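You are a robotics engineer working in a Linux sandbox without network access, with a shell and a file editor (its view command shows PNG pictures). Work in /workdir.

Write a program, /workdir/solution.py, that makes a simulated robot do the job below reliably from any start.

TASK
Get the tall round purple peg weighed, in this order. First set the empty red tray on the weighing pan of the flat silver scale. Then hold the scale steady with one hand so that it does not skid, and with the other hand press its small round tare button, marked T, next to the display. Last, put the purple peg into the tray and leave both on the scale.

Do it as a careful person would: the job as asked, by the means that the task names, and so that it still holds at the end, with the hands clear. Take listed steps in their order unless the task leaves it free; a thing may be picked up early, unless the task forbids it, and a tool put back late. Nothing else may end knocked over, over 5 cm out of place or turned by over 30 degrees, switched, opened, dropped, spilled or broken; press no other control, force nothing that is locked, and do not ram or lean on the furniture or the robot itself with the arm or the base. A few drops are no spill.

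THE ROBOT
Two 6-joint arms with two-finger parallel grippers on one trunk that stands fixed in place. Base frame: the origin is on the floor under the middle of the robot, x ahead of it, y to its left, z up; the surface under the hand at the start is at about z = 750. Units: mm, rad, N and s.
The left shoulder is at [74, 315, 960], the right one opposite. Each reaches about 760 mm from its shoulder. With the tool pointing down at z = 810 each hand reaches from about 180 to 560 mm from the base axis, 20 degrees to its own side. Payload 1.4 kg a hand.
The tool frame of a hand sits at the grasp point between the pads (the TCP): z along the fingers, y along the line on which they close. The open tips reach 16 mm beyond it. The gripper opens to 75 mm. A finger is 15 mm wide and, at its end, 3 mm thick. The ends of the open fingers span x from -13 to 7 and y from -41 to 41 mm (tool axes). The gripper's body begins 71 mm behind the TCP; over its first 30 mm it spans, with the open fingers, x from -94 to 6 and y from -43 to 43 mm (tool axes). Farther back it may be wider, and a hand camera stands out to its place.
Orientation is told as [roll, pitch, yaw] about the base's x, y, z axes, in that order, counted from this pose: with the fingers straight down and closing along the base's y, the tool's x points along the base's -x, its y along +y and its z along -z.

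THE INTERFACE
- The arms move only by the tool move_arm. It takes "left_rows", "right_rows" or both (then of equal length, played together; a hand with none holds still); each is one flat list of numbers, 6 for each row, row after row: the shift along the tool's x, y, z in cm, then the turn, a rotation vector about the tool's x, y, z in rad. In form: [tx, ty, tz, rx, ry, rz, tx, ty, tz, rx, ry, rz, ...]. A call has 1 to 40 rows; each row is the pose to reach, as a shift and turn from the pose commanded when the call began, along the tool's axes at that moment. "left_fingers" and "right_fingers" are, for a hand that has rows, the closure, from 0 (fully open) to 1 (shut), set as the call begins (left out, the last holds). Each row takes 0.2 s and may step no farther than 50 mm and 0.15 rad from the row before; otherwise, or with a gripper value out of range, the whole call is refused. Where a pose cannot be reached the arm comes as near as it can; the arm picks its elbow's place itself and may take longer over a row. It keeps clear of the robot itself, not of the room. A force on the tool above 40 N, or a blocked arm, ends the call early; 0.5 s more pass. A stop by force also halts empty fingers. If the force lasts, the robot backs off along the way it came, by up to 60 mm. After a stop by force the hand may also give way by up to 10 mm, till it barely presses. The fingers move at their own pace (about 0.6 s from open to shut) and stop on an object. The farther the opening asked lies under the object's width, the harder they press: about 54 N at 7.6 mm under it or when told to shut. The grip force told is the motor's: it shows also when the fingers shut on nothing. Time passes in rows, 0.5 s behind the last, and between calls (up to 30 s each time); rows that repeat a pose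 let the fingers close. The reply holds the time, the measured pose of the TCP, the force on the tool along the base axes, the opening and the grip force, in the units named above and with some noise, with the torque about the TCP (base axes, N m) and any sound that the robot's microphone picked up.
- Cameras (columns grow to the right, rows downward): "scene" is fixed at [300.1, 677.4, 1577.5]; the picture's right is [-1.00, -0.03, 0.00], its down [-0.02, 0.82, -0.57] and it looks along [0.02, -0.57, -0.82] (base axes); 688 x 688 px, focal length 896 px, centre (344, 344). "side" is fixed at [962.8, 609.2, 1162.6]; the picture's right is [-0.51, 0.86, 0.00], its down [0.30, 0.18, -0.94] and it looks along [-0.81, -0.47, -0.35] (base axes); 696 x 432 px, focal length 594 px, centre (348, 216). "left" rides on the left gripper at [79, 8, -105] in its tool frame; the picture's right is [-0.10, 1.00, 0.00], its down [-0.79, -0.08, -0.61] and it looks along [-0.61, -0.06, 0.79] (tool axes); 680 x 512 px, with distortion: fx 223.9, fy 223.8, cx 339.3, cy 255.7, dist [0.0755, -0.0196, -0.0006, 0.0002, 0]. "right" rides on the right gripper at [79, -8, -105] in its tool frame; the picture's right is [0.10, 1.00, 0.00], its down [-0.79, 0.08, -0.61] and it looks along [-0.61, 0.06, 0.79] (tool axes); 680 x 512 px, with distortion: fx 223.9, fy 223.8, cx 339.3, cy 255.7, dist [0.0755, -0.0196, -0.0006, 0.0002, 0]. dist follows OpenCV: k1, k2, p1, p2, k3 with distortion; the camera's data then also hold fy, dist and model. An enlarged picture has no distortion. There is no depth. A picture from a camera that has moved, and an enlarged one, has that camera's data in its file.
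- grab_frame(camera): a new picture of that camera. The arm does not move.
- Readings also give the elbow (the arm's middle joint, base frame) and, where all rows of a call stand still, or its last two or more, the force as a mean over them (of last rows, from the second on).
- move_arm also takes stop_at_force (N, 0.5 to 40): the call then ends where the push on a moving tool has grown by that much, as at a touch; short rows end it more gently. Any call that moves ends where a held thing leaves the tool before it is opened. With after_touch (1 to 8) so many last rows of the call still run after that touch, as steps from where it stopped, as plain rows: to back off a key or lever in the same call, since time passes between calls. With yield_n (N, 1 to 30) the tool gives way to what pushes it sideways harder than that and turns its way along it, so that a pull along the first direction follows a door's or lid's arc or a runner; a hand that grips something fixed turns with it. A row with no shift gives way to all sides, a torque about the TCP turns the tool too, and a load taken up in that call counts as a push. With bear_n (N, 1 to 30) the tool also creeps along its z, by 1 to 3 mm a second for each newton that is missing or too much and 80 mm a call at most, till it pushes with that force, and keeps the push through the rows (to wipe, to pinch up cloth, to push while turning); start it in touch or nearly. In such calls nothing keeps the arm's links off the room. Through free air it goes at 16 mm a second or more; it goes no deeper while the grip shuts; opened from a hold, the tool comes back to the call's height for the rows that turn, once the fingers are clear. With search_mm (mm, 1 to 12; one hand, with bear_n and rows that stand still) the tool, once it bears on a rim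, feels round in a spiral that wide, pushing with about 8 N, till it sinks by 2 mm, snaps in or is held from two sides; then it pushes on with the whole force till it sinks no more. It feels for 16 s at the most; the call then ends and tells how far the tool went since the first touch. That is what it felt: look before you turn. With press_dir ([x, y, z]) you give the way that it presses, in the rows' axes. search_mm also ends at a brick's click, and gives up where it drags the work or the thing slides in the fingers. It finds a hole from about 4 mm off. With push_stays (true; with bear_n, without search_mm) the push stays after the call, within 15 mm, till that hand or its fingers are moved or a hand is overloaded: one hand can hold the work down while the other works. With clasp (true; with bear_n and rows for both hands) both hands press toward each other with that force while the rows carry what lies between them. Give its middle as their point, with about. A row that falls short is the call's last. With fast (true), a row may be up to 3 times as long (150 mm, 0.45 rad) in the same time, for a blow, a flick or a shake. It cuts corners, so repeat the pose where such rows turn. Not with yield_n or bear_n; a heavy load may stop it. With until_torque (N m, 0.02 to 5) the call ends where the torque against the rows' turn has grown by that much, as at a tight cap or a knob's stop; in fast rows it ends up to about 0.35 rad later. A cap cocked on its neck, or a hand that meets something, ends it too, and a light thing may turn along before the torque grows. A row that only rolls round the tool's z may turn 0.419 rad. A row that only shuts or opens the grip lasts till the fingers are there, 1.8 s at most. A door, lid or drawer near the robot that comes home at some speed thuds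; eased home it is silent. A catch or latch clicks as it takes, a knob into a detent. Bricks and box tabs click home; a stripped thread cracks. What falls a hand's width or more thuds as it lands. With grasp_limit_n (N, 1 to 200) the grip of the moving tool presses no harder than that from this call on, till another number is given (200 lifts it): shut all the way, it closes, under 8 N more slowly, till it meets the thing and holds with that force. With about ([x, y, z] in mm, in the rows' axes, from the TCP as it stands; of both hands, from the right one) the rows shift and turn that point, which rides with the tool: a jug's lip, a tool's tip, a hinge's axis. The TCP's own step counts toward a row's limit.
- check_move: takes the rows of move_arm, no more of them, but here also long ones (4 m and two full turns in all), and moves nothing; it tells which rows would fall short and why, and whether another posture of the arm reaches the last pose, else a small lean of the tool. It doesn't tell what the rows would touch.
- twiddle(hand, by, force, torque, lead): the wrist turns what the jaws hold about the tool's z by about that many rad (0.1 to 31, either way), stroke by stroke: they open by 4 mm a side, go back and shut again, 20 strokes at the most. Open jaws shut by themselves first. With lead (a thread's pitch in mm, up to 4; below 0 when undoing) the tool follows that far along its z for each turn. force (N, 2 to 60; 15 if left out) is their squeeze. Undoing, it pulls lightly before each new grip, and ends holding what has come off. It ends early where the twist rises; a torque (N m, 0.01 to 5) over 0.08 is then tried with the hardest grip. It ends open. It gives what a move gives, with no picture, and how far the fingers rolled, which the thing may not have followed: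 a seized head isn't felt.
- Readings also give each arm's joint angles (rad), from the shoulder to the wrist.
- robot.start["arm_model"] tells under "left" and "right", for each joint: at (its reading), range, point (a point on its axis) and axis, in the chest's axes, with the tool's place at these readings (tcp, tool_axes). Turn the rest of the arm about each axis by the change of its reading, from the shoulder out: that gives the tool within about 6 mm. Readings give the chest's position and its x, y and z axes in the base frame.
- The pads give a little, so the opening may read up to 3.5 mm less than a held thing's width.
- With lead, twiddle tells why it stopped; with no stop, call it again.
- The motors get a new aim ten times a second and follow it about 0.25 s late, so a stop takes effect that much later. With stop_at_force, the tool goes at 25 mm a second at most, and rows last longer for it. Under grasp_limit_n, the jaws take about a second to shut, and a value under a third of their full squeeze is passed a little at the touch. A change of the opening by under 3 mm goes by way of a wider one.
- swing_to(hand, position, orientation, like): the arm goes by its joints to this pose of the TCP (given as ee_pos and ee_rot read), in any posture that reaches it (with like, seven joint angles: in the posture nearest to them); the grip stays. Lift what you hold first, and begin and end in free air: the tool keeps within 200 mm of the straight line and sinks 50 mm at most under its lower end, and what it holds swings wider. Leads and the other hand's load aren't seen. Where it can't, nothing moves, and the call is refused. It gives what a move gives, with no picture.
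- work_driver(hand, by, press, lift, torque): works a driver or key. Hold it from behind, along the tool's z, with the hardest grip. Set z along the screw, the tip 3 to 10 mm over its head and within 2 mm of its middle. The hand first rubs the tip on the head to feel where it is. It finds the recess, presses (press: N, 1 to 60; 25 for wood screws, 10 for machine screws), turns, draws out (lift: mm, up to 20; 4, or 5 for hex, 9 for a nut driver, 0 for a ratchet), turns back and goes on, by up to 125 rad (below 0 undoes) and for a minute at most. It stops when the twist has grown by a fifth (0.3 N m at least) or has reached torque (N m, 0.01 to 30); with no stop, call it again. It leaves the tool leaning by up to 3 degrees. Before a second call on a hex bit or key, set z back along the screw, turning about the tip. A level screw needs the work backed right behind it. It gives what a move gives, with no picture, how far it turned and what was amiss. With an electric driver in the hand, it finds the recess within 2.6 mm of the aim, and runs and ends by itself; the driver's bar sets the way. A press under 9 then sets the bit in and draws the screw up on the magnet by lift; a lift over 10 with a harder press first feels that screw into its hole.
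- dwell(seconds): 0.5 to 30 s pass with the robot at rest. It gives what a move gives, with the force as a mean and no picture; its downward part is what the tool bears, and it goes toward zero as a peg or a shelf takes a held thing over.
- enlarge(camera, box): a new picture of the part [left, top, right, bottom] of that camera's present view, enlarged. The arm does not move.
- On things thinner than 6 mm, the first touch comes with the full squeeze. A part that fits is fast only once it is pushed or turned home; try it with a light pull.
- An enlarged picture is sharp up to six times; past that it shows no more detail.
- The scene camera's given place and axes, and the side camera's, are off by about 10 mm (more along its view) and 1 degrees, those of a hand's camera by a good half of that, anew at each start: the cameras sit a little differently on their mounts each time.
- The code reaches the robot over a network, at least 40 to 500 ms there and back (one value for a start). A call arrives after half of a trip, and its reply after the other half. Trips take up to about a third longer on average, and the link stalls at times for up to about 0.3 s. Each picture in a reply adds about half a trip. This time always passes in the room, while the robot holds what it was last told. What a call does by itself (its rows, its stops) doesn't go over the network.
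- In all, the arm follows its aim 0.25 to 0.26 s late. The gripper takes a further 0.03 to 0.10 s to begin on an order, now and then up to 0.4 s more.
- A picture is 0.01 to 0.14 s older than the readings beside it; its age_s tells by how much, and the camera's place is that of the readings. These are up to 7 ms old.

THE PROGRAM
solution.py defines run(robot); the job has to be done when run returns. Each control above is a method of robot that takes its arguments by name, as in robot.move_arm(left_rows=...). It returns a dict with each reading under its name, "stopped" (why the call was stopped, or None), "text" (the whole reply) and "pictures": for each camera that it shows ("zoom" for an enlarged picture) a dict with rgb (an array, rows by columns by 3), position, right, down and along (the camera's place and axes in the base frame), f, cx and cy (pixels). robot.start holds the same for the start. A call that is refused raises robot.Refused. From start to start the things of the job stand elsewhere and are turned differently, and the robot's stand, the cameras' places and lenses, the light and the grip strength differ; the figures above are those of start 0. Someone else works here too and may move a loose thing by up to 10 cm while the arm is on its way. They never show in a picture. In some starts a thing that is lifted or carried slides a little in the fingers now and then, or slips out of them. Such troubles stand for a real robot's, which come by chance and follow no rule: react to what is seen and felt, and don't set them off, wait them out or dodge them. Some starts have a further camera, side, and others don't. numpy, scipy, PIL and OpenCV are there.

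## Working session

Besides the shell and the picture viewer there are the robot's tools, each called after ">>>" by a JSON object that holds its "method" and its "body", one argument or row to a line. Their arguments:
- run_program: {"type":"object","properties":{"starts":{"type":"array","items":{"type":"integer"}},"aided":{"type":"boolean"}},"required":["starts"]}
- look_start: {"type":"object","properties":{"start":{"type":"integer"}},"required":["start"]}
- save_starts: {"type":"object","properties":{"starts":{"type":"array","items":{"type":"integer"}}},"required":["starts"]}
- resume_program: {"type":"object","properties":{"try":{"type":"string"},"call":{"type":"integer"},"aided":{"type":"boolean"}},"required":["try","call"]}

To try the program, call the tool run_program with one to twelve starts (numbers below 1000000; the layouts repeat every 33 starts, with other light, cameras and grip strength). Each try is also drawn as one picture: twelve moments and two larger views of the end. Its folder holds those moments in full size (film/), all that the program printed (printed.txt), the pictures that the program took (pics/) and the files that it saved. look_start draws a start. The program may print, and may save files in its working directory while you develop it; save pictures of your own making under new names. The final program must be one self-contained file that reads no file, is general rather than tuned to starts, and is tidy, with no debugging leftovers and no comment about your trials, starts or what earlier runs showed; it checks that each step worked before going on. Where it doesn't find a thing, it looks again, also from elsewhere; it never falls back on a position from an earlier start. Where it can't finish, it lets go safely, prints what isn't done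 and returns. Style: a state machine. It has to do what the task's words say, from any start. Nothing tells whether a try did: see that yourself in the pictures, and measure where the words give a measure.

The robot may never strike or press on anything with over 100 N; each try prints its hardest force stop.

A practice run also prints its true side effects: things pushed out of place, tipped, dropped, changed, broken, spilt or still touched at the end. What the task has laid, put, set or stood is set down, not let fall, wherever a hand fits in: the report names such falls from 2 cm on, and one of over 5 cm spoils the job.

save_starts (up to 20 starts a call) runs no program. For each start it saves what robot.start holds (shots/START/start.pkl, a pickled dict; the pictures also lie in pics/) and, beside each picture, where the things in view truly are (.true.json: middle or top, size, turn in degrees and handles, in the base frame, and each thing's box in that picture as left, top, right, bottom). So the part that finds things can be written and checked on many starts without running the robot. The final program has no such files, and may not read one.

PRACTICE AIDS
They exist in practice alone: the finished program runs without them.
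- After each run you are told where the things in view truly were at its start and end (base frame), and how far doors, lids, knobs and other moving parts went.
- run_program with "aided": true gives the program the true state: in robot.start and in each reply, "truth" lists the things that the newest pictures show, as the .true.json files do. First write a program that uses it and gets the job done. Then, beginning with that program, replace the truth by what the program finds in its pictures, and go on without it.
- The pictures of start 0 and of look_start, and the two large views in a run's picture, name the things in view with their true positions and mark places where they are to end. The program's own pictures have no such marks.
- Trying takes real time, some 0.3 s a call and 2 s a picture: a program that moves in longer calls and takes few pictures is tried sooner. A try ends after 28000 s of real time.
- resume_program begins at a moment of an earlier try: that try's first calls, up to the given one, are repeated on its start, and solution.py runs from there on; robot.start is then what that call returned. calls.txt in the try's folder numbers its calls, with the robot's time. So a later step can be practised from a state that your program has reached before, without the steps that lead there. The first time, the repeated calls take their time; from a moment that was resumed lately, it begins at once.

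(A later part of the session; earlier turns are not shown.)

```bash
cd /workdir; cat dev/build.sh; wc -l src/*; cat src/a_geometry.py src/b_vision.py
```

```text
#!/bin/bash
cd /workdir/src
if [ "$1" = final ]; then F="[a-y]_*.py"; else F="[a-z]_*.py"; fi
python3 - $F <<'PY'
import sys
open('/workdir/solution.py','w').write('\n\n\n'.join(open(f).read().strip('\n') for f in sys.argv[1:])+'\n')
PY
python3 -m py_compile /workdir/solution.py && wc -l /workdir/solution.py; rm -rf /workdir/__pycache__
  116 src/a_geometry.py
  244 src/b_vision.py
  192 src/c_find.py
  260 src/d_hand.py
  155 src/e_plan.py
  170 src/f_sight.py
  324 src/g_job.py
   28 src/z_dev.py
 1489 total
"""Weigh the purple peg: tray on the scale, tare while holding the scale, peg into the tray.

Lengths are in mm, angles in rad, forces in N.  A pose is a 4 x 4 matrix.  The frame of a
thing has its origin in the middle of its underside and its z upward.
"""
from collections import Counter, namedtuple
from copy import copy
from itertools import product

import cv2
import numpy as np
from numpy.linalg import inv, norm
from scipy.spatial.transform import Rotation

TABLE_Z = 750.0
STAND_FRONT, STAND_TOP = 168.0, 850.0   # the edge of the robot's own stand, over the table
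SCALE_SIZE = (170.0, 220.0, 18.0)       # x runs along the display, y away from its reader
DISPLAY_AT, DISPLAY_SIZE = (0.0, -86.0), (60.0, 24.0)
BUTTON_AT, BUTTON_RADIUS, BUTTON_TOP = (55.0, -86.0), 9.0, 20.5
PAN_AT, PAN_SIZE = (0.0, 18.0), (146.0, 140.0)
TRAY_SIZE, TRAY_WALL = (150.0, 100.0, 28.0), 2.4
TRAY_DRAFT = 0.12                       # how far its walls lean outward
PEG_RADIUS, PEG_LENGTH = 14.0, 70.0
TIP_Z, FULL_OPENING = 16.0, 75.0

# ---------------------------------------------------------------------------- geometry

TOOL_DOWN = np.diag([-1.0, 1.0, -1.0, 1.0])


def shift(x=0.0, y=0.0, z=0.0):
    pose = np.eye(4)
    pose[:3, 3] = x, y, z
    return pose


def turn(x=0.0, y=0.0, z=0.0):
    """The turn by this rotation vector."""
    pose = np.eye(4)
    pose[:3, :3] = cv2.Rodrigues(np.array([x, y, z], float))[0]
    return pose


def about(point, motion):
    return shift(*point) @ motion @ shift(*-np.asarray(point))


def apply(pose, points):
    return np.asarray(points, float) @ pose[:3, :3].T + pose[:3, 3]


def rotvec(pose):
    return Rotation.from_matrix(pose[:3, :3]).as_rotvec()


def yaw_of(pose):
    return np.arctan2(pose[1, 0], pose[0, 0])


def lean_of(pose):
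    return np.arccos(np.clip(pose[2, 2], -1, 1))


def turn_between(first, second):
    """The least turn that takes one direction to another."""
    axis = np.cross(first, second)
    return turn(*axis * np.arctan2(norm(axis), np.dot(first, second)) / max(norm(axis), 1e-9))


def levelling(pose):
    return turn_between(pose[:3, 2], [0, 0, 1])


def wrap(angle, period=2 * np.pi):
    return (angle + period / 2) % period - period / 2


def ring(length, width, radius, z, at=(0.0, 0.0)):
    """The corners of a rounded rectangle, anticlockwise."""
    arc = np.linspace(0, np.pi / 2, 7)
    points = [(at[0] + sx * (length / 2 - radius) + radius * np.cos(a + k * np.pi / 2),
               at[1] + sy * (width / 2 - radius) + radius * np.sin(a + k * np.pi / 2), z)
              for k, (sx, sy) in enumerate([(1, 1), (-1, 1), (-1, -1), (1, -1)]) for a in arc]
    return np.array(points)


def along_line(corners, step, closed=True):
    """Evenly spaced points of a polygon, and its direction at each."""
    corners = np.vstack([corners, corners[:1]]) if closed else np.asarray(corners, float)
    way = np.r_[0, np.cumsum(norm(np.diff(corners, axis=0), axis=1))]
    marks = np.arange(step / 2, way[-1], step)

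    def at(distances):
        return np.stack([np.interp(distances, way, c) for c in corners.T], axis=1)

    return at(marks), at(marks + 0.4) - at(marks - 0.4)


def button_of(scale):
    return apply(scale, [*BUTTON_AT, BUTTON_TOP])


def is_standing(peg):
    return abs(peg[2, 2]) > 0.7


def peg_middle(peg):
    return apply(peg, [0, 0, PEG_LENGTH / 2])


def resting_peg(peg, x, y, floor):
    """The peg at that place, standing or lying, whichever is nearer to its present attitude."""
    standing, axis = is_standing(peg), peg[:3, 2]
    rest = turn_between(axis, axis * ([0, 0, 1] if standing else [1, 1, 0]))
    height = PEG_LENGTH / 2 if standing else PEG_RADIUS
    return shift(x, y, floor + height) @ rest @ shift(*-peg_middle(peg)) @ peg

# ---------------------------------------------------------------------------- pictures

def camera_pose(picture):
    pose = shift(*picture["position"])
    axes = np.stack([picture["right"], picture["down"], picture["along"]], axis=1)
    pose[:3, :3] = Rotation.from_matrix(axes).as_matrix()
    return pose


def white_of(rgb):
    """The colour of the bright grey table in a picture."""
    pixels = rgb[::4, ::4].reshape(-1, 3).astype(np.float32)
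    top = pixels.max(axis=1)
    grey = (top < 250) & (pixels.min(axis=1) > 0.7 * top)
    if grey.sum() < 100:
        return np.full(3, 180, np.float32)
    return np.median(pixels[grey & (top >= np.median(top[grey]))], axis=0)


# How far a pose may be off: along x, y and z, in yaw, and in tilt about x and y.
FIXED_SPREAD = (20, 20, 15, 0.15, 0.02, 0.02)
HAND_SPREAD = (20, 20, 10, 0.15, 0.05, 0.05)
LEVELLED_SPREAD = (20, 20, 3, 0.15, 0.02, 0.02)
FINGER_SPREAD = (6, 6, 6, 0.01, 0.01, 0.01)
LOAD_SPREAD = (6, 0.5, 6, 0.005, 0.005, 0.08)


class View:
    """A picture without distortion or colour cast, and the pose of its camera.

    Poses in it may be off by the spread; they tilt about the pivot, or else about their origin."""

    def __init__(self, picture, camera=None, spread=FIXED_SPREAD, pivot=None):
        rgb = np.ascontiguousarray(picture["rgb"])
        self.camera = camera_pose(picture) if camera is None else camera
        self.focal = np.array([picture["f"], picture.get("fy", picture["f"])], float)
        self.centre = np.array([picture["cx"], picture["cy"]], float)
        if picture.get("dist") is not None:
            lens = np.array([[self.focal[0], 0, self.centre[0]],
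                             [0, self.focal[1], self.centre[1]], [0, 0, 1]])
            rgb = cv2.undistort(rgb, lens, np.asarray(picture["dist"], float))
        self.hidden = (rgb.max(axis=2) == 0).astype(np.uint8)
        self.spread, self.pivot = spread, pivot
        image = cv2.GaussianBlur(rgb.astype(np.float32) / white_of(rgb), (0, 0), 0.8)
        r, g, b = cv2.split(image)
        excess, blueness = (r - g) / (r + 0.03), (b - g) / np.maximum(r - g, 0.02)
        self.grey = (r + g + b) / 3
        self.dark, self.red, self.purple = -r, r - g, 4 * (b - g) - r / 2
        self.green = (g - (r + b) / 2) / (self.grey + 0.1)
        self.is_red = (excess > 0.3) & (np.abs(blueness) < 0.2)
        self.is_purple = (excess > 0.2) & (blueness > 0.2) & (blueness < 0.9)

    def project(self, points):
        local = (np.asarray(points, float) - self.camera[:3, 3]) @ self.camera[:3, :3]
        return local[..., :2] / np.maximum(local[..., 2:], 1.0) * self.focal + self.centre

    def on_plane(self, pixels, z):
        """Where the rays of these pixels meet the level plane at that height."""
        flat = (np.atleast_2d(pixels) - self.centre) / self.focal
        rays = np.c_[flat, np.ones(len(flat))] @ self.camera[:3, :3].T
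        eye = self.camera[:3, 3]
        return eye + rays * (z - eye[2]) / np.minimum(rays[:, 2:], -0.05)

    def pixels_per_mm(self, point):
        return self.focal[0] / max((point - self.camera[:3, 3]) @ self.camera[:3, 2], 20.0)

    def sample(self, layer, pixels, outside=0.0):
        pixels = np.clip(pixels, -1e4, 1e4).astype(np.float32)
        return cv2.remap(layer, pixels[..., 0], pixels[..., 1], cv2.INTER_LINEAR,
                         borderValue=outside)

    def sees(self, pixels):
        return self.sample(self.hidden, pixels, outside=1) == 0

    def silhouette(self, points):
        mask = np.zeros_like(self.hidden)
        hull = cv2.convexHull(np.clip(self.project(points), -1e4, 1e4).astype(np.int32))
        return cv2.fillConvexPoly(mask, hull, 1)

    def but(self, **changes):
        view = copy(self)
        vars(view).update(changes)
        return view

    def without(self, mask):
        """The same view with these pixels left out."""
        mask = cv2.morphologyEx(mask.astype(np.uint8), cv2.MORPH_OPEN, np.ones((3, 3)))
        return self.but(hidden=self.hidden | cv2.dilate(mask, np.ones((7, 7))))

    def hide(self, points, where=1):
        """Leave out what lies behind the convex body with these corners."""
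        points = points[(points - self.camera[:3, 3]) @ self.camera[:3, 2] > 5]
        if len(points):
            self.hidden |= cv2.dilate(self.silhouette(points) & where, np.ones((7, 7)))


# ---------------------------------------------------------------------------- edge fitting

# Points of a model's edge and its direction there.  Unless `signed` is false the layer is
# higher on the edge's inner side, which in the picture is to the left of that direction.
Edge = namedtuple("Edge", "points directions layer signed least_step weight")
Fit = namedtuple("Fit", "pose support seen")


def find_edge(view, edge, pose, reach):
    """For each point: its pixel, the outward normal, how far along that the edge lies,
    whether the point is in view and whether an edge was found."""
    pixels = view.project(apply(pose, edge.points))
    ahead = view.project(apply(pose, edge.points + edge.directions)) - pixels
    ahead /= np.maximum(norm(ahead, axis=1, keepdims=True), 1e-9)
    normals = ahead[:, ::-1] * [-1, 1]
    steps = np.arange(-reach - 2, reach + 3)
    line = pixels[:, None] + normals[:, None] * steps[:, None]
    profile = np.mean([view.sample(edge.layer, line + k * ahead[:, None]) for k in (-1.5, 0, 1.5)],
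                      axis=0)
    drop = (profile[:, :-4] + profile[:, 1:-3] - profile[:, 3:-1] - profile[:, 4:]) / 2
    drop = drop if edge.signed else np.abs(drop)
    clear = view.sees(line)
    drop = drop * (clear[:, :-4] & clear[:, 4:])
    peaks = np.zeros_like(drop)
    peaks[:, 1:-1] = drop[:, 1:-1] * (drop[:, 1:-1] >= np.maximum(drop[:, :-2], drop[:, 2:]))
    appeal = np.sqrt(np.maximum(peaks, 0)) * (1 - 0.5 * (steps[2:-2] / reach) ** 2)
    best = np.clip(appeal.argmax(axis=1), 1, 2 * reach - 1)
    rows = np.arange(len(best))
    before, top, after = (drop[rows, best + k] for k in (-1, 0, 1))
    fine = np.clip(0.5 * (after - before) / np.maximum(2 * top - before - after, 1e-6), -1, 1)
    visible = clear[:, reach] & clear[:, reach + 4]
    found = visible & (peaks[rows, best] > edge.least_step)
    return pixels, normals, best - reach + fine, visible, found


def fit_pose(view, edges_of, start, reach_mm):
    """Move a model from its starting pose till its edges lie on those of the picture."""
    origin, spread = start[:3, 3], np.array(view.spread, float)
    pivot = origin if view.pivot is None else view.pivot
    zoom = view.pixels_per_mm(origin)

    def posed(x):
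        moved = shift(*x[:3] * spread[:3]) @ about(origin, turn(z=x[3] * spread[3])) @ start
        return about(pivot, turn(*x[4:] * spread[4:])) @ moved

    x = np.zeros(6)
    for share in (1, 1, 0.6, 0.4, 0.25, 0.15, 0.1):
        reach = int(max(4, 2 * zoom, share * reach_mm * zoom))
        parts = []
        for edge in edges_of(view, posed(x)):
            pixels, normals, gaps, _, found = find_edge(view, edge, posed(x), reach)
            parts.append(np.c_[edge.points, normals, (pixels * normals).sum(axis=1) + gaps,
                               np.full(len(gaps), edge.weight)][found])
        data = np.vstack(parts)
        if len(data) < 12:
            return Fit(posed(x), [0.0] * len(parts), [0.0] * len(parts))

        def misses(x):
            return (view.project(apply(posed(x), data[:, :3])) * data[:, 3:5]).sum(axis=1) - data[:, 5]

        for softness in (0.5, 0.25, 0.15):
            miss = misses(x)
            slopes = np.stack([(misses(x + 1e-3 * e) - miss) / 1e-3 for e in np.eye(6)], axis=1)
            weights = data[:, 6] / (1 + (miss / max(0.7, softness * reach)) ** 2) / (0.3 * reach) ** 2
            x -= np.linalg.solve(slopes.T * weights @ slopes + np.eye(6),
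                                 slopes.T * weights @ miss + x)
    support, seen = [], []
    for edge in edges_of(view, posed(x)):
        _, _, gaps, visible, found = find_edge(view, edge, posed(x), int(max(4, 3 * zoom)))
        good = found & (np.abs(gaps) < max(1.5, 1.2 * zoom))
        support.append(good.sum() / max(visible.sum(), 0.3 * len(visible)))
        seen.append(visible.mean())
    return Fit(posed(x), support, seen)


# ---------------------------------------------------------------------------- models

TRAY_CORNERS = np.vstack([ring(150, 100, 12, 27.5), ring(150, 100, 12, 24), ring(145, 95, 10, 3),
                          ring(140, 90, 8, 0)])
PEG_CORNERS = np.vstack([ring(2 * r, 2 * r, r, z) for r, z in
                         ((PEG_RADIUS - 1, 0), (PEG_RADIUS, 1), (PEG_RADIUS, PEG_LENGTH - 1),
                          (PEG_RADIUS - 1, PEG_LENGTH))])
SCALE_RIM = along_line(ring(SCALE_SIZE[0] - 2, SCALE_SIZE[1] - 2, 19, SCALE_SIZE[2] - 0.7), 6)
DISPLAY_RIM = along_line(ring(*DISPLAY_SIZE, 0.1, SCALE_SIZE[2], DISPLAY_AT), 3)
BUTTON_CORNERS = np.vstack([ring(2 * BUTTON_RADIUS, 2 * BUTTON_RADIUS, BUTTON_RADIUS, z, BUTTON_AT)
                            for z in (SCALE_SIZE[2], BUTTON_TOP - 0.8)])
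# One finger, measured from its inner face: the outer edge of its front, and its back edge.
FINGER_FRONT = np.array([(7, 1.4, 13.2), (7, 5.4, -10), (7, 12, -27.6), (7, 27, -56)])
FINGER_BACK = np.array([(5, 0, 15.8), (-4.5, 0, 15.8), (-18.4, 0, 0.9), (-60, 0, -45)])


def outline(view, pose, corners, step):
    """The contour of a convex body in this view."""
    hull = cv2.convexHull(view.project(apply(pose, corners)).astype(np.float32),
                          clockwise=True, returnPoints=False)
    return along_line(corners[hull[:, 0]], step)


def tray_edges(view, pose):
    return [Edge(*outline(view, pose, TRAY_CORNERS, 4), view.red, True, 0.06, 1.0)]


def tray_rim_edges(view, pose):
    """On the shiny scale the tray's foot fades into its mirror image, and the rim stands out."""
    return [Edge(*outline(view, pose, TRAY_CORNERS[TRAY_CORNERS[:, 2] > 20], 4), view.red, True, 0.04, 1.0)]


def peg_edges(view, pose):
    return [Edge(*outline(view, pose, PEG_CORNERS, 2), view.purple, True, 0.08, 1.0)]


def panel_edges(view, pose):
    return [Edge(*DISPLAY_RIM, view.green, True, 0.012, 1.0),
            Edge(*outline(view, pose, BUTTON_CORNERS, 2), -view.grey, True, 0.05, 1.5)]


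def scale_edges(view, pose):
    return [Edge(*SCALE_RIM, view.grey, False, 0.02, 0.4)] + panel_edges(view, pose)


def finger(points, side, opening):
    return (points + [0, opening / 2, 0]) * [1, side, 1]


def open_finger_edges(view, _pose):
    edges = []
    for side in (1, -1):
        contour = finger(np.vstack([FINGER_FRONT[2::-1], FINGER_BACK[:3]]), side, FULL_OPENING)
        edges.append(Edge(*along_line(contour[::side], 1.5, closed=False), view.dark, True, 0.08, 1.0))
    return edges


def hide_hand(view, tool, opening):
    for side in (1, -1):
        for k in range(3):
            piece = np.vstack([FINGER_FRONT[k:k + 2], FINGER_FRONT[k:k + 2] * [1, 0, 1],
                               FINGER_BACK[max(k - 1, 0):k + 2]])
            view.hide(apply(tool, finger(piece, side, opening)))
    view.hide(apply(tool, list(product((-90, 7), (-70, 70), (-56, -100)))))


def hide_stand(view):
    """Leave out the broad dark area that lies about where the robot's stand is."""
    if view.camera[0, 3] < STAND_FRONT:
        slab = product(STAND_FRONT - np.arange(0, 300, 30), range(-480, 481, 20), [STAND_TOP])
        dark = ((view.grey < 0.45) & ~view.is_red & ~view.is_purple).astype(np.uint8)
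        view.hide(np.array(list(slab)), cv2.morphologyEx(dark, cv2.MORPH_OPEN, np.ones((31, 31))))
```

```bash
cd /workdir; cat src/c_find.py src/d_hand.py
```

```text
# ---------------------------------------------------------------------------- finding things

WORK_AREA = (60, 860, -560, 680)        # least and greatest x and y


def top_view(view, z, step):
    """A level grid over the work area, and its pixels in the picture."""
    xs, ys = np.arange(*WORK_AREA[:2], step), np.arange(*WORK_AREA[2:], step)
    grid = np.stack([*np.meshgrid(xs, ys), np.full((len(ys), len(xs)), z)], axis=-1)
    return grid, view.project(grid)


def scale_guesses(view, _floors):
    """Poses at which a small dark disc has a pale green field beside it, both on plain grey."""
    grid, pixels = top_view(view, TABLE_Z + SCALE_SIZE[2], 2)
    clear = view.sees(pixels)
    grey = cv2.blur(view.sample(view.grey, pixels), (2, 2))
    green = cv2.blur(view.sample(view.green, pixels), (2, 2)) * clear
    around = np.sort([np.roll(grey, np.rint([7 * np.sin(a), 7 * np.cos(a)]).astype(int), (0, 1))
                      for a in np.arange(8) * np.pi / 4], axis=0)[2]
    darkness = (around - cv2.blur(grey, (6, 6))) / (around + 0.1) * clear * (np.abs(green) < 0.1)
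    rows, columns = np.nonzero((darkness >= cv2.dilate(darkness, np.ones((7, 7)))) & (darkness > 0.06))
    yaws = np.arange(72) * np.pi / 36
    offset = complex(*DISPLAY_AT) - complex(*BUTTON_AT)
    inside = offset + np.array([complex(x, y) for x in (-24, -19, 19, 24) for y in (-6, 0, 6)])
    outside = offset + np.array([complex(x, y) for x in (-20, 0, 20) for y in (-18, 18, 26)]
                                + [-38, 38])
    guesses = []
    for k in np.argsort(-darkness[rows, columns])[:120]:
        spot = complex(columns[k], rows[k])
        inner, outer = (view.sample(green, np.stack([p.real, p.imag], axis=-1)) for p in
                        (spot + np.outer(np.exp(1j * yaws), q) / 2 for q in (inside, outside)))
        field = np.percentile(inner, 30, axis=1)
        low, high = np.percentile(outer, [15, 75], axis=1)
        contrast = (np.minimum(field - high, 0.06) - (high - low) / 2
                    - np.maximum(np.abs(high) - 0.04, 0) - np.maximum(field - 0.2, 0))
        contrast = np.convolve(np.tile(contrast, 3), np.ones(3) / 3, "same")[72:144]
        pose = (shift(*grid[rows[k], columns[k], :2], TABLE_Z) @ turn(z=yaws[contrast.argmax()])
                @ shift(-BUTTON_AT[0], -BUTTON_AT[1]))
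        guesses.append((contrast.max() * darkness[rows[k], columns[k]] ** 0.5, pose))
    return [pose for score, pose in sorted(guesses, key=lambda g: -g[0])[:4] if score > 0]


def tray_guesses(view, floors):
    """The pose at which a rectangle of the tray's size best covers red and nothing else."""
    guesses = []
    for floor in floors:
        grid, pixels = top_view(view, floor + 0.7 * TRAY_SIZE[2], 5)
        red = view.sample(view.is_red.astype(np.float32), pixels) * view.sees(pixels)
        bare = (view.sample(view.grey, pixels) > 0.45) * view.sees(pixels) * (1 - red)
        if red.sum() < 100:
            continue
        x, y = np.meshgrid(*[np.arange(-20, 21) * 5.0] * 2)
        best = (0, None)
        for yaw in np.arange(30) * np.pi / 30:
            shape = ((np.abs(x * np.cos(yaw) + y * np.sin(yaw)) < TRAY_SIZE[0] / 2)
                     & (np.abs(y * np.cos(yaw) - x * np.sin(yaw)) < TRAY_SIZE[1] / 2))
            cover = cv2.filter2D((red - bare).astype(np.float32), -1,
                                 cv2.blur(shape.astype(np.float32), (5, 5)))
            _, score, _, (column, row) = cv2.minMaxLoc(cover)
            if score > best[0]:
                best = (score, shift(*grid[row, column, :2], floor) @ turn(z=yaw))
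        guesses += [best[1]] if best[0] > 100 else []
    return guesses


def lying_peg(middle, yaw):
    return shift(*middle) @ turn(z=yaw) @ turn(y=np.pi / 2) @ shift(z=-PEG_LENGTH / 2)


def peg_guesses(view, floors):
    """A standing and a lying pose for each purple patch that is large enough."""
    mask = cv2.morphologyEx(view.is_purple.astype(np.uint8), cv2.MORPH_OPEN, np.ones((3, 3)))
    _, labels, stats, middles = cv2.connectedComponentsWithStats(mask)
    guesses = []
    for k in 1 + np.argsort(-stats[1:, cv2.CC_STAT_AREA])[:8]:
        for floor in floors:
            middle = view.on_plane(middles[k], floor + PEG_LENGTH / 2)[0]
            area = stats[k, cv2.CC_STAT_AREA] / view.pixels_per_mm(middle) ** 2
            if not (400 < area < 6000 and WORK_AREA[0] < middle[0] < WORK_AREA[1]
                    and WORK_AREA[2] < middle[1] < WORK_AREA[3]):
                continue
            spots = view.on_plane(np.argwhere(labels == k)[:, ::-1], floor + PEG_RADIUS)
            axis = np.linalg.eigh(np.cov(spots[:, :2].T))[1][:, 1]
            guesses += [shift(*middle[:2], floor),
                        lying_peg(spots.mean(axis=0), np.arctan2(axis[1], axis[0]))]
    return guesses


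def filling(view, mask, corners, pose):
    """The share of a body's visible silhouette that the mask fills."""
    inside = (view.silhouette(apply(pose, corners)) > 0) & (view.hidden == 0)
    return (mask & inside).sum() / max(inside.sum(), 50)


def scale_quality(_view, fit):
    """The supported share of what is in view; reflections may swallow display or button."""
    shares = [weights * fit.seen @ fit.support / max(weights @ fit.seen, 0.5)
              for weights in np.array([(1, 0.8, 0.8), (1, 0, 0.8), (1, 0.8, 0)])]
    return max(shares[0], 0.9 * max(shares)) if fit.support[0] > 0.25 and fit.seen[0] > 0.12 else 0.0


def tray_quality(view, fit):
    filled = filling(view, view.is_red, TRAY_CORNERS, fit.pose)
    return fit.support[0] * min(1, filled / 0.75) * min(1, fit.seen[0] / 0.4)


def peg_quality(view, fit):
    filled = filling(view, view.is_purple, PEG_CORNERS, fit.pose)
    return (fit.support[0] * min(1, filled / 0.75) * min(1, fit.seen[0] / 0.4)
            * (1 if is_standing(fit.pose) else 0.95))


# A recipe is a sequence of fits, each with its model and how far that looks for edges.
# Shadows run beside the scale's rim, so its first recipe lets display and button lead.
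Kind = namedtuple("Kind", "name size corners guesses quality recipes")
SCALE = Kind("scale", SCALE_SIZE, ring(*SCALE_SIZE[:2], 20, SCALE_SIZE[2]), scale_guesses, scale_quality,
             ([(panel_edges, 14), (scale_edges, 4)], [(scale_edges, 5)], [(scale_edges, 14)]))
TRAY = Kind("tray", TRAY_SIZE, TRAY_CORNERS, tray_guesses, tray_quality,
            ([(tray_rim_edges, 14)], [(tray_edges, 14)]))
PEG = Kind("peg", (2 * PEG_RADIUS, 2 * PEG_RADIUS, PEG_LENGTH), PEG_CORNERS, peg_guesses, peg_quality,
           ([(peg_edges, 14)],))
FAIR, GOOD, SURE = 0.58, 0.7, 0.87      # a fit confirms a pose; is believed; ends the search
Match = namedtuple("Match", "quality pose")


def fit_thing(view, kind, guess):
    best = Match(-1.0, guess)
    for recipe in kind.recipes:
        pose = guess
        for model, reach in recipe:
            fit = fit_pose(view, model, pose, reach)
            pose = fit.pose
        quality = kind.quality(view, fit)
        if quality > best.quality + 0.02:
            best = Match(quality, pose)
        if best.quality > (SURE if kind is SCALE else 0.97):
            break
    return best


def best_match(view, kind, guesses, least=GOOD):
    """The best of the fits from these guesses, or None if it is not good enough."""
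    if kind is not PEG:
        view = view.without(view.is_purple | view.is_red if kind is SCALE else view.is_purple)
    best = Match(0.0, None)
    for guess in guesses:
        match = fit_thing(view, kind, guess)
        if match.quality > best.quality + 0.01:
            best = match
        if best.quality >= SURE and (kind is not PEG or is_standing(best.pose)):
            break
    return best if best.quality >= least else None


def recognise(view, kind, expected=None):
    """Look for a thing where it is expected, then farther off, then just beside that place."""
    def guesses():
        if expected is not None:
            yield expected
        for guess in kind.guesses(view, (TABLE_Z, TABLE_Z + SCALE_SIZE[2])):
            ray = view.camera[:3, 3] - guess[:3, 3]
            if ray[2] > 0.3 * norm(ray) and (expected is None or norm((guess - expected)[:2, 3]) < 200):
                yield guess
        if expected is not None:
            for angle in np.arange(6) * np.pi / 3:
                yield shift(18 * np.cos(angle), 18 * np.sin(angle)) @ expected

    match = best_match(view, kind, guesses(), FAIR)
    if match is None or match.quality >= GOOD:
        return match
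    confirms = expected is not None and norm(apply(match.pose - expected, kind.corners), axis=1).max() < 25
    return match if confirms else None


def count_digits(view, scale):
    """How many digits the display shows before its "g", or None if it cannot be read."""
    xs, ys = np.arange(-28.5, 28.6, 0.5), np.arange(-8, 8.1, 0.5)
    grid = np.stack([*np.meshgrid(xs + DISPLAY_AT[0], ys + DISPLAY_AT[1]),
                     np.full((len(ys), len(xs)), SCALE_SIZE[2])], axis=-1)
    pixels = view.project(apply(scale, grid))
    width, height = norm(pixels[0, -1] - pixels[0, 0]), norm(pixels[-1, 0] - pixels[0, 0])
    if width < 45 or height < 8 or view.sees(pixels).mean() < 0.98:
        return None
    grey = view.sample(view.grey, pixels)
    ground = cv2.morphologyEx(grey, cv2.MORPH_CLOSE, np.ones((1, 27)), borderType=cv2.BORDER_REPLICATE)
    ink = np.percentile(1 - grey / np.maximum(ground, 0.05), 80, axis=0)
    marks = xs[ink > 0.4 * ink.max()]
    if ink.max() < 0.08 or abs(marks[0] + marks[-1]) > 7 or marks[-1] - marks[0] < 22:
        return None
    return 1 if marks[-1] - marks[0] < 35 else 2

# ---------------------------------------------------------------------------- arms and hands

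TRAVEL_Z = 885.0                        # at this height the fingers pass over all three things
JOINT_MARGIN = 0.06
JOINT_LAG = np.array([5, 11, 7, 6, 5, 5]) / 1000        # how far friction holds each joint back
FINGER_BOX = (220, 170, 460, 350)       # the part of a hand's picture that shows its fingertips


class Setback(Exception):
    """A step did not work out."""


class Moved(Setback):
    """A thing is not where it was, and its new place is known."""


class Link:
    """The calls to the robot, its newest readings and the tool poses as read."""

    def __init__(self, robot):
        self.robot, self.readings, self.tools = robot, None, {}
        self.keep(robot.start)

    def keep(self, readings):
        self.readings = readings
        for side in ("left", "right"):
            pose = shift(*readings[f"{side}_ee_pos"])
            pose[:3, :3] = Rotation.from_euler("xyz", readings[f"{side}_ee_rot"]).as_matrix()
            self.tools[side] = pose @ TOOL_DOWN

    def call(self, name, **arguments):
        try:
            reply = getattr(self.robot, name)(**arguments)
        except self.robot.Refused as refusal:
            raise Setback(f"{name} was refused: {refusal}") from refusal
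        if "left_ee_pos" in reply:
            self.keep(reply)
        return reply

    def picture(self, camera, box=None):
        if box is None:
            return self.call("grab_frame", camera=camera)["pictures"][camera]
        return self.call("enlarge", camera=camera, box=[int(b) for b in box])["pictures"]["zoom"]


class Arm:
    """The poses that an arm can take: its base turns, three joints pitch, two turn the hand."""

    def __init__(self, model, chest):
        points, roll_axis = apply(chest, model["point"]), np.array(model["axis"][6])
        tool = chest @ shift(*model["tcp"])
        tool[:3, :3] = np.transpose(model["tool_axes"])
        wrist = points[6] + roll_axis * ((points[5] - points[6]) @ roll_axis)
        self.base, self.wrist = points[0], apply(inv(tool), wrist)
        self.shoulder = complex(norm((points[1] - self.base)[:2]), points[1][2])
        self.lengths = norm(np.diff([points[1], points[3], points[4], wrist], axis=0), axis=1)
        mirror = np.sign(model["axis"][0][2])
        play = (np.transpose(model["range"]) - model["at"])[:, [0, 1, 3, 4, 5, 6]]
        self.low, self.high = np.sort(self.angles(tool) + play * [mirror, 1, 1, 1, mirror, mirror], axis=0)
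        self.low[2] = max(self.low[2], 0.3)             # keeps the elbow off the full stretch

    def heading(self, tool):
        x, y, _ = apply(tool, self.wrist) - self.base
        return np.arctan2(y, x)

    def angles(self, tool):
        heading = self.heading(tool)
        local = turn(z=-heading) @ shift(-self.base[0], -self.base[1]) @ tool
        upper, fore, last = self.lengths
        wrist, down = apply(local, self.wrist), complex(local[0, 2], local[2, 2])
        span = complex(wrist[0], wrist[2]) - last * down / abs(down) - self.shoulder
        bend = np.arccos(np.clip((abs(span) ** 2 - upper ** 2 - fore ** 2) / (2 * upper * fore), -1, 1))
        rise = np.angle(span) + np.angle(upper + fore * np.exp(1j * bend))
        return np.array([heading, -rise, bend, rise - bend - np.angle(down),
                         -np.arcsin(np.clip(local[1, 2], -1, 1)), np.arctan2(local[1, 0], local[1, 1])])

    def nudge(self, tool, change):
        """The small motion of the tool, in its own axes, for a change of the joint angles."""
        def motion(x):
            return shift(*x[:3]) @ turn(*x[3:] / 300)

        slopes = np.stack([self.angles(tool @ motion(x)) - self.angles(tool) for x in np.eye(6)], axis=1)
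        return motion(np.linalg.solve(slopes.T @ slopes + 1e-8 * np.eye(6), slopes.T @ change))

    def margin(self, tool):
        """How far the tightest joint is from its limit.  A nearly straight elbow counts less."""
        angles = self.angles(tool)
        return min((angles - self.low).min(), (self.high - angles).min(), angles[2] ** 2 / 2)


def yaw_and_lean(tool):
    upright = tool @ TOOL_DOWN
    yaw = yaw_of(levelling(upright) @ upright)
    return yaw, rotvec(turn(z=-yaw) @ upright)


def tool_at(place, yaw=0.0, roll=0.0, pitch=0.0):
    """A pose with the fingers down; a positive pitch points them away from the hand's camera."""
    return shift(*place) @ turn(z=yaw) @ turn(x=roll) @ turn(y=-pitch) @ TOOL_DOWN


class Hand:
    """A hand with its camera.  Its poses are the readings, corrected by what it has seen."""

    def __init__(self, link, side):
        self.link, self.side, self.outward = link, side, 1 if side == "left" else -1
        start = link.robot.start
        self.arm = Arm(start["arm_model"][side], shift(*start["chest position"]))
        self.told_mount = self.mount = inv(self.reading) @ camera_pose(start["pictures"][side])
        self.calibrated = False
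        self.tilt, self.rise = np.eye(4), 0.0
        self.lag = np.zeros(6)                          # of the joints behind their command
        self.holds, self.load = None, None              # a Kind, and its pose in the tool frame
        self.aim, self.failed_aims = None, []           # tool poses

    def read(self, name):
        return self.link.readings.get(f"{self.side}_{name}")

    @property
    def opening(self):
        return self.read("grip_width")

    @property
    def reading(self):
        return self.link.tools[self.side]

    @property
    def tool(self):
        return self.error(self.reading) @ self.reading

    def error(self, pose):
        """What turns a reading near this pose into the true pose."""
        heading = turn(z=self.arm.heading(pose))
        return shift(z=self.rise) @ about(pose[:3, 3], heading @ self.tilt @ heading.T)

    def learn(self, seen, floor):
        """Correct the readings by a thing seen that truly lies level on that floor."""
        tool = self.tool
        heading, level = turn(z=self.arm.heading(tool)), levelling(seen)
        seen = about(tool[:3, 3], level) @ seen
        self.tilt = heading.T @ level @ heading @ self.tilt
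        self.rise += floor - seen[2, 3]
        return shift(z=floor - seen[2, 3]) @ seen

    def seat_load(self, seen):
        """Move the load toward a pose seen, as far as sliding and swivelling between the pads goes."""
        change = seen @ inv(self.load)
        self.load = shift(change[0, 3], 0, change[2, 3]) @ turn(y=rotvec(change)[1]) @ self.load

    def margin(self, pose):
        return self.arm.margin(inv(self.error(pose)) @ pose)

    def within_reach(self, pose):
        """The nearest pose in reach: an empty hand leans outward, a laden one draws in."""
        heading = self.arm.heading(pose)
        outward = np.array([np.cos(heading), np.sin(heading), 0])
        for k in range(20):
            if self.holds:
                nearer = shift(*-4 * k * outward) @ pose
            else:
                nearer = about(pose[:3, 3], turn(*0.04 * k * np.cross(outward, [0, 0, 1]))) @ pose
            if self.margin(nearer) >= JOINT_MARGIN - 0.02:
                return nearer
        return pose

    def waypoints(self, goal):
        """A path on which the load's middle, or else the TCP, goes straight."""
        pivot = self.load[:3, 3] if self.holds else np.zeros(3)
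        ends = []
        for pose in (self.tool, goal):
            heading, (yaw, lean) = self.arm.heading(pose), yaw_and_lean(pose)
            ends.append(np.r_[apply(pose, pivot), heading + wrap(yaw - heading), lean])
        poses = [shift(*p[:3]) @ turn(z=p[3]) @ turn(*p[4:]) @ TOOL_DOWN @ shift(*-pivot)
                 for p in np.linspace(*ends, 13)[1:-1]]
        far = norm(goal[:2, 3] - self.tool[:2, 3]) > 40 or abs(ends[1][3] - ends[0][3]) > 0.5
        poses = [self.within_reach(pose) if far else pose for pose in poses] + [goal]
        return [poses] if abs(ends[1][3] - ends[0][3]) < 2.2 else [poses[:6], poses[6:]]

    def send(self, rows, **options):
        return self.link.call("move_arm", **{f"{self.side}_rows": np.ravel(rows).tolist()}, **options)

    def follow(self, poses, stride, **options):
        """Go through these poses, easing in and out, by at most `stride` mm a row.

        A joint that turns back is led by its friction's lag.  Tells whether a force stopped it."""
        start, lag, steps = self.reading, self.lag, [np.zeros(6)]
        angles = self.arm.angles(start)
        for pose in poses:
            pose = inv(self.error(pose)) @ pose
            before, angles = angles, self.arm.angles(pose)
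            gain = 5 * len(poses)
            lag = np.clip(lag + gain * (angles - before), -JOINT_LAG, JOINT_LAG)
            step = inv(start) @ pose @ self.arm.nudge(pose, lag - self.lag)
            steps.append(np.r_[step[:3, 3] / 10, rotvec(step)])
        change = np.diff(steps, axis=0)
        effort = np.r_[0, np.cumsum(np.maximum(norm(change[:, :3], axis=1) * 10 / stride,
                                               norm(change[:, 3:], axis=1) / 0.13) + 1e-6)]
        time = np.r_[np.linspace(0, 1, min(int(1.5 * effort[-1]) + 2, 40))[1:], 1]
        marks = effort[-1] * time ** 2 * (3 - 2 * time)
        rows = np.stack([np.interp(marks, effort, column) for column in np.transpose(steps)], axis=1)
        self.lag = lag
        return self.send(rows, **options)["stopped"]

    def move_to(self, goal, tolerance=5.0, guard=None):
        """Go to a pose.  With a guard force the move is slow, and ends where it meets that force."""
        options = {} if guard is None else {"stop_at_force": guard}
        for attempt in range(3):
            miss = inv(goal) @ self.tool
            if norm(miss[:3, 3]) < (tolerance if attempt else 1) and norm(rotvec(miss)) < 0.05:
                return
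            for poses in self.waypoints(goal):
                stopped = self.follow(poses, 30 if self.holds else 42, **options)
                if stopped and guard:
                    return
                if stopped:
                    raise Setback(f"the {self.side} hand was stopped: {stopped}")
        if norm(goal[:3, 3] - self.tool[:3, 3]) > tolerance + 10:
            raise Setback(f"the {self.side} hand falls short of its aim")

    def climb(self, height=TRAVEL_Z):
        """Rise to that height, if the hand is lower."""
        tool = self.tool
        if tool[2, 3] < height - 15:
            self.move_to(self.within_reach(shift(z=height - tool[2, 3]) @ tool), 12)

    def travel(self, goal):
        """Take the empty hand over everything to a pose."""
        miss = inv(goal) @ self.tool
        if norm(goal[:2, 3] - self.tool[:2, 3]) > 40 or norm(rotvec(miss)) > 0.3:
            self.climb()
            if goal[2, 3] < TRAVEL_Z - 20:
                self.move_to(self.within_reach(shift(z=TRAVEL_Z - goal[2, 3]) @ goal), 20)
        self.move_to(self.within_reach(goal), 15)

    def withdraw(self, distance):
        self.move_to(self.within_reach(self.tool @ shift(z=-distance)), 15)

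    def set_opening(self, opening):
        """Move the fingers; at 0 they shut on what lies between them."""
        for _ in range(2):
            if abs(self.opening - opening) > (3 if opening else 0.5):
                self.send(np.zeros((3, 6)), **{f"{self.side}_fingers": 1 - opening / FULL_OPENING})

    def bear_down(self, force, rows, **options):
        down = self.tool[:3, :3].T @ [0, 0, -1]
        return self.send(np.zeros((rows, 6)), bear_n=force, press_dir=down.tolist(), **options)

    def view(self, box=None):
        picture = self.link.picture(self.side, box)
        self.link.tools[self.side] = camera_pose(picture) @ inv(self.told_mount)
        return View(picture, self.tool @ self.mount, HAND_SPREAD, self.tool[:3, 3])

    def calibrate(self):
        """Find how the camera truly sits on the hand, from the outline of the open fingers."""
        picture = self.link.picture(self.side, FINGER_BOX)
        view = View(picture, self.told_mount, FINGER_SPREAD, self.told_mount[:3, 3])
        fit = fit_pose(view, open_finger_edges, np.eye(4), 14)
        if min(fit.support) >= 0.8:
            self.mount, self.calibrated = inv(fit.pose) @ self.told_mount, True
```

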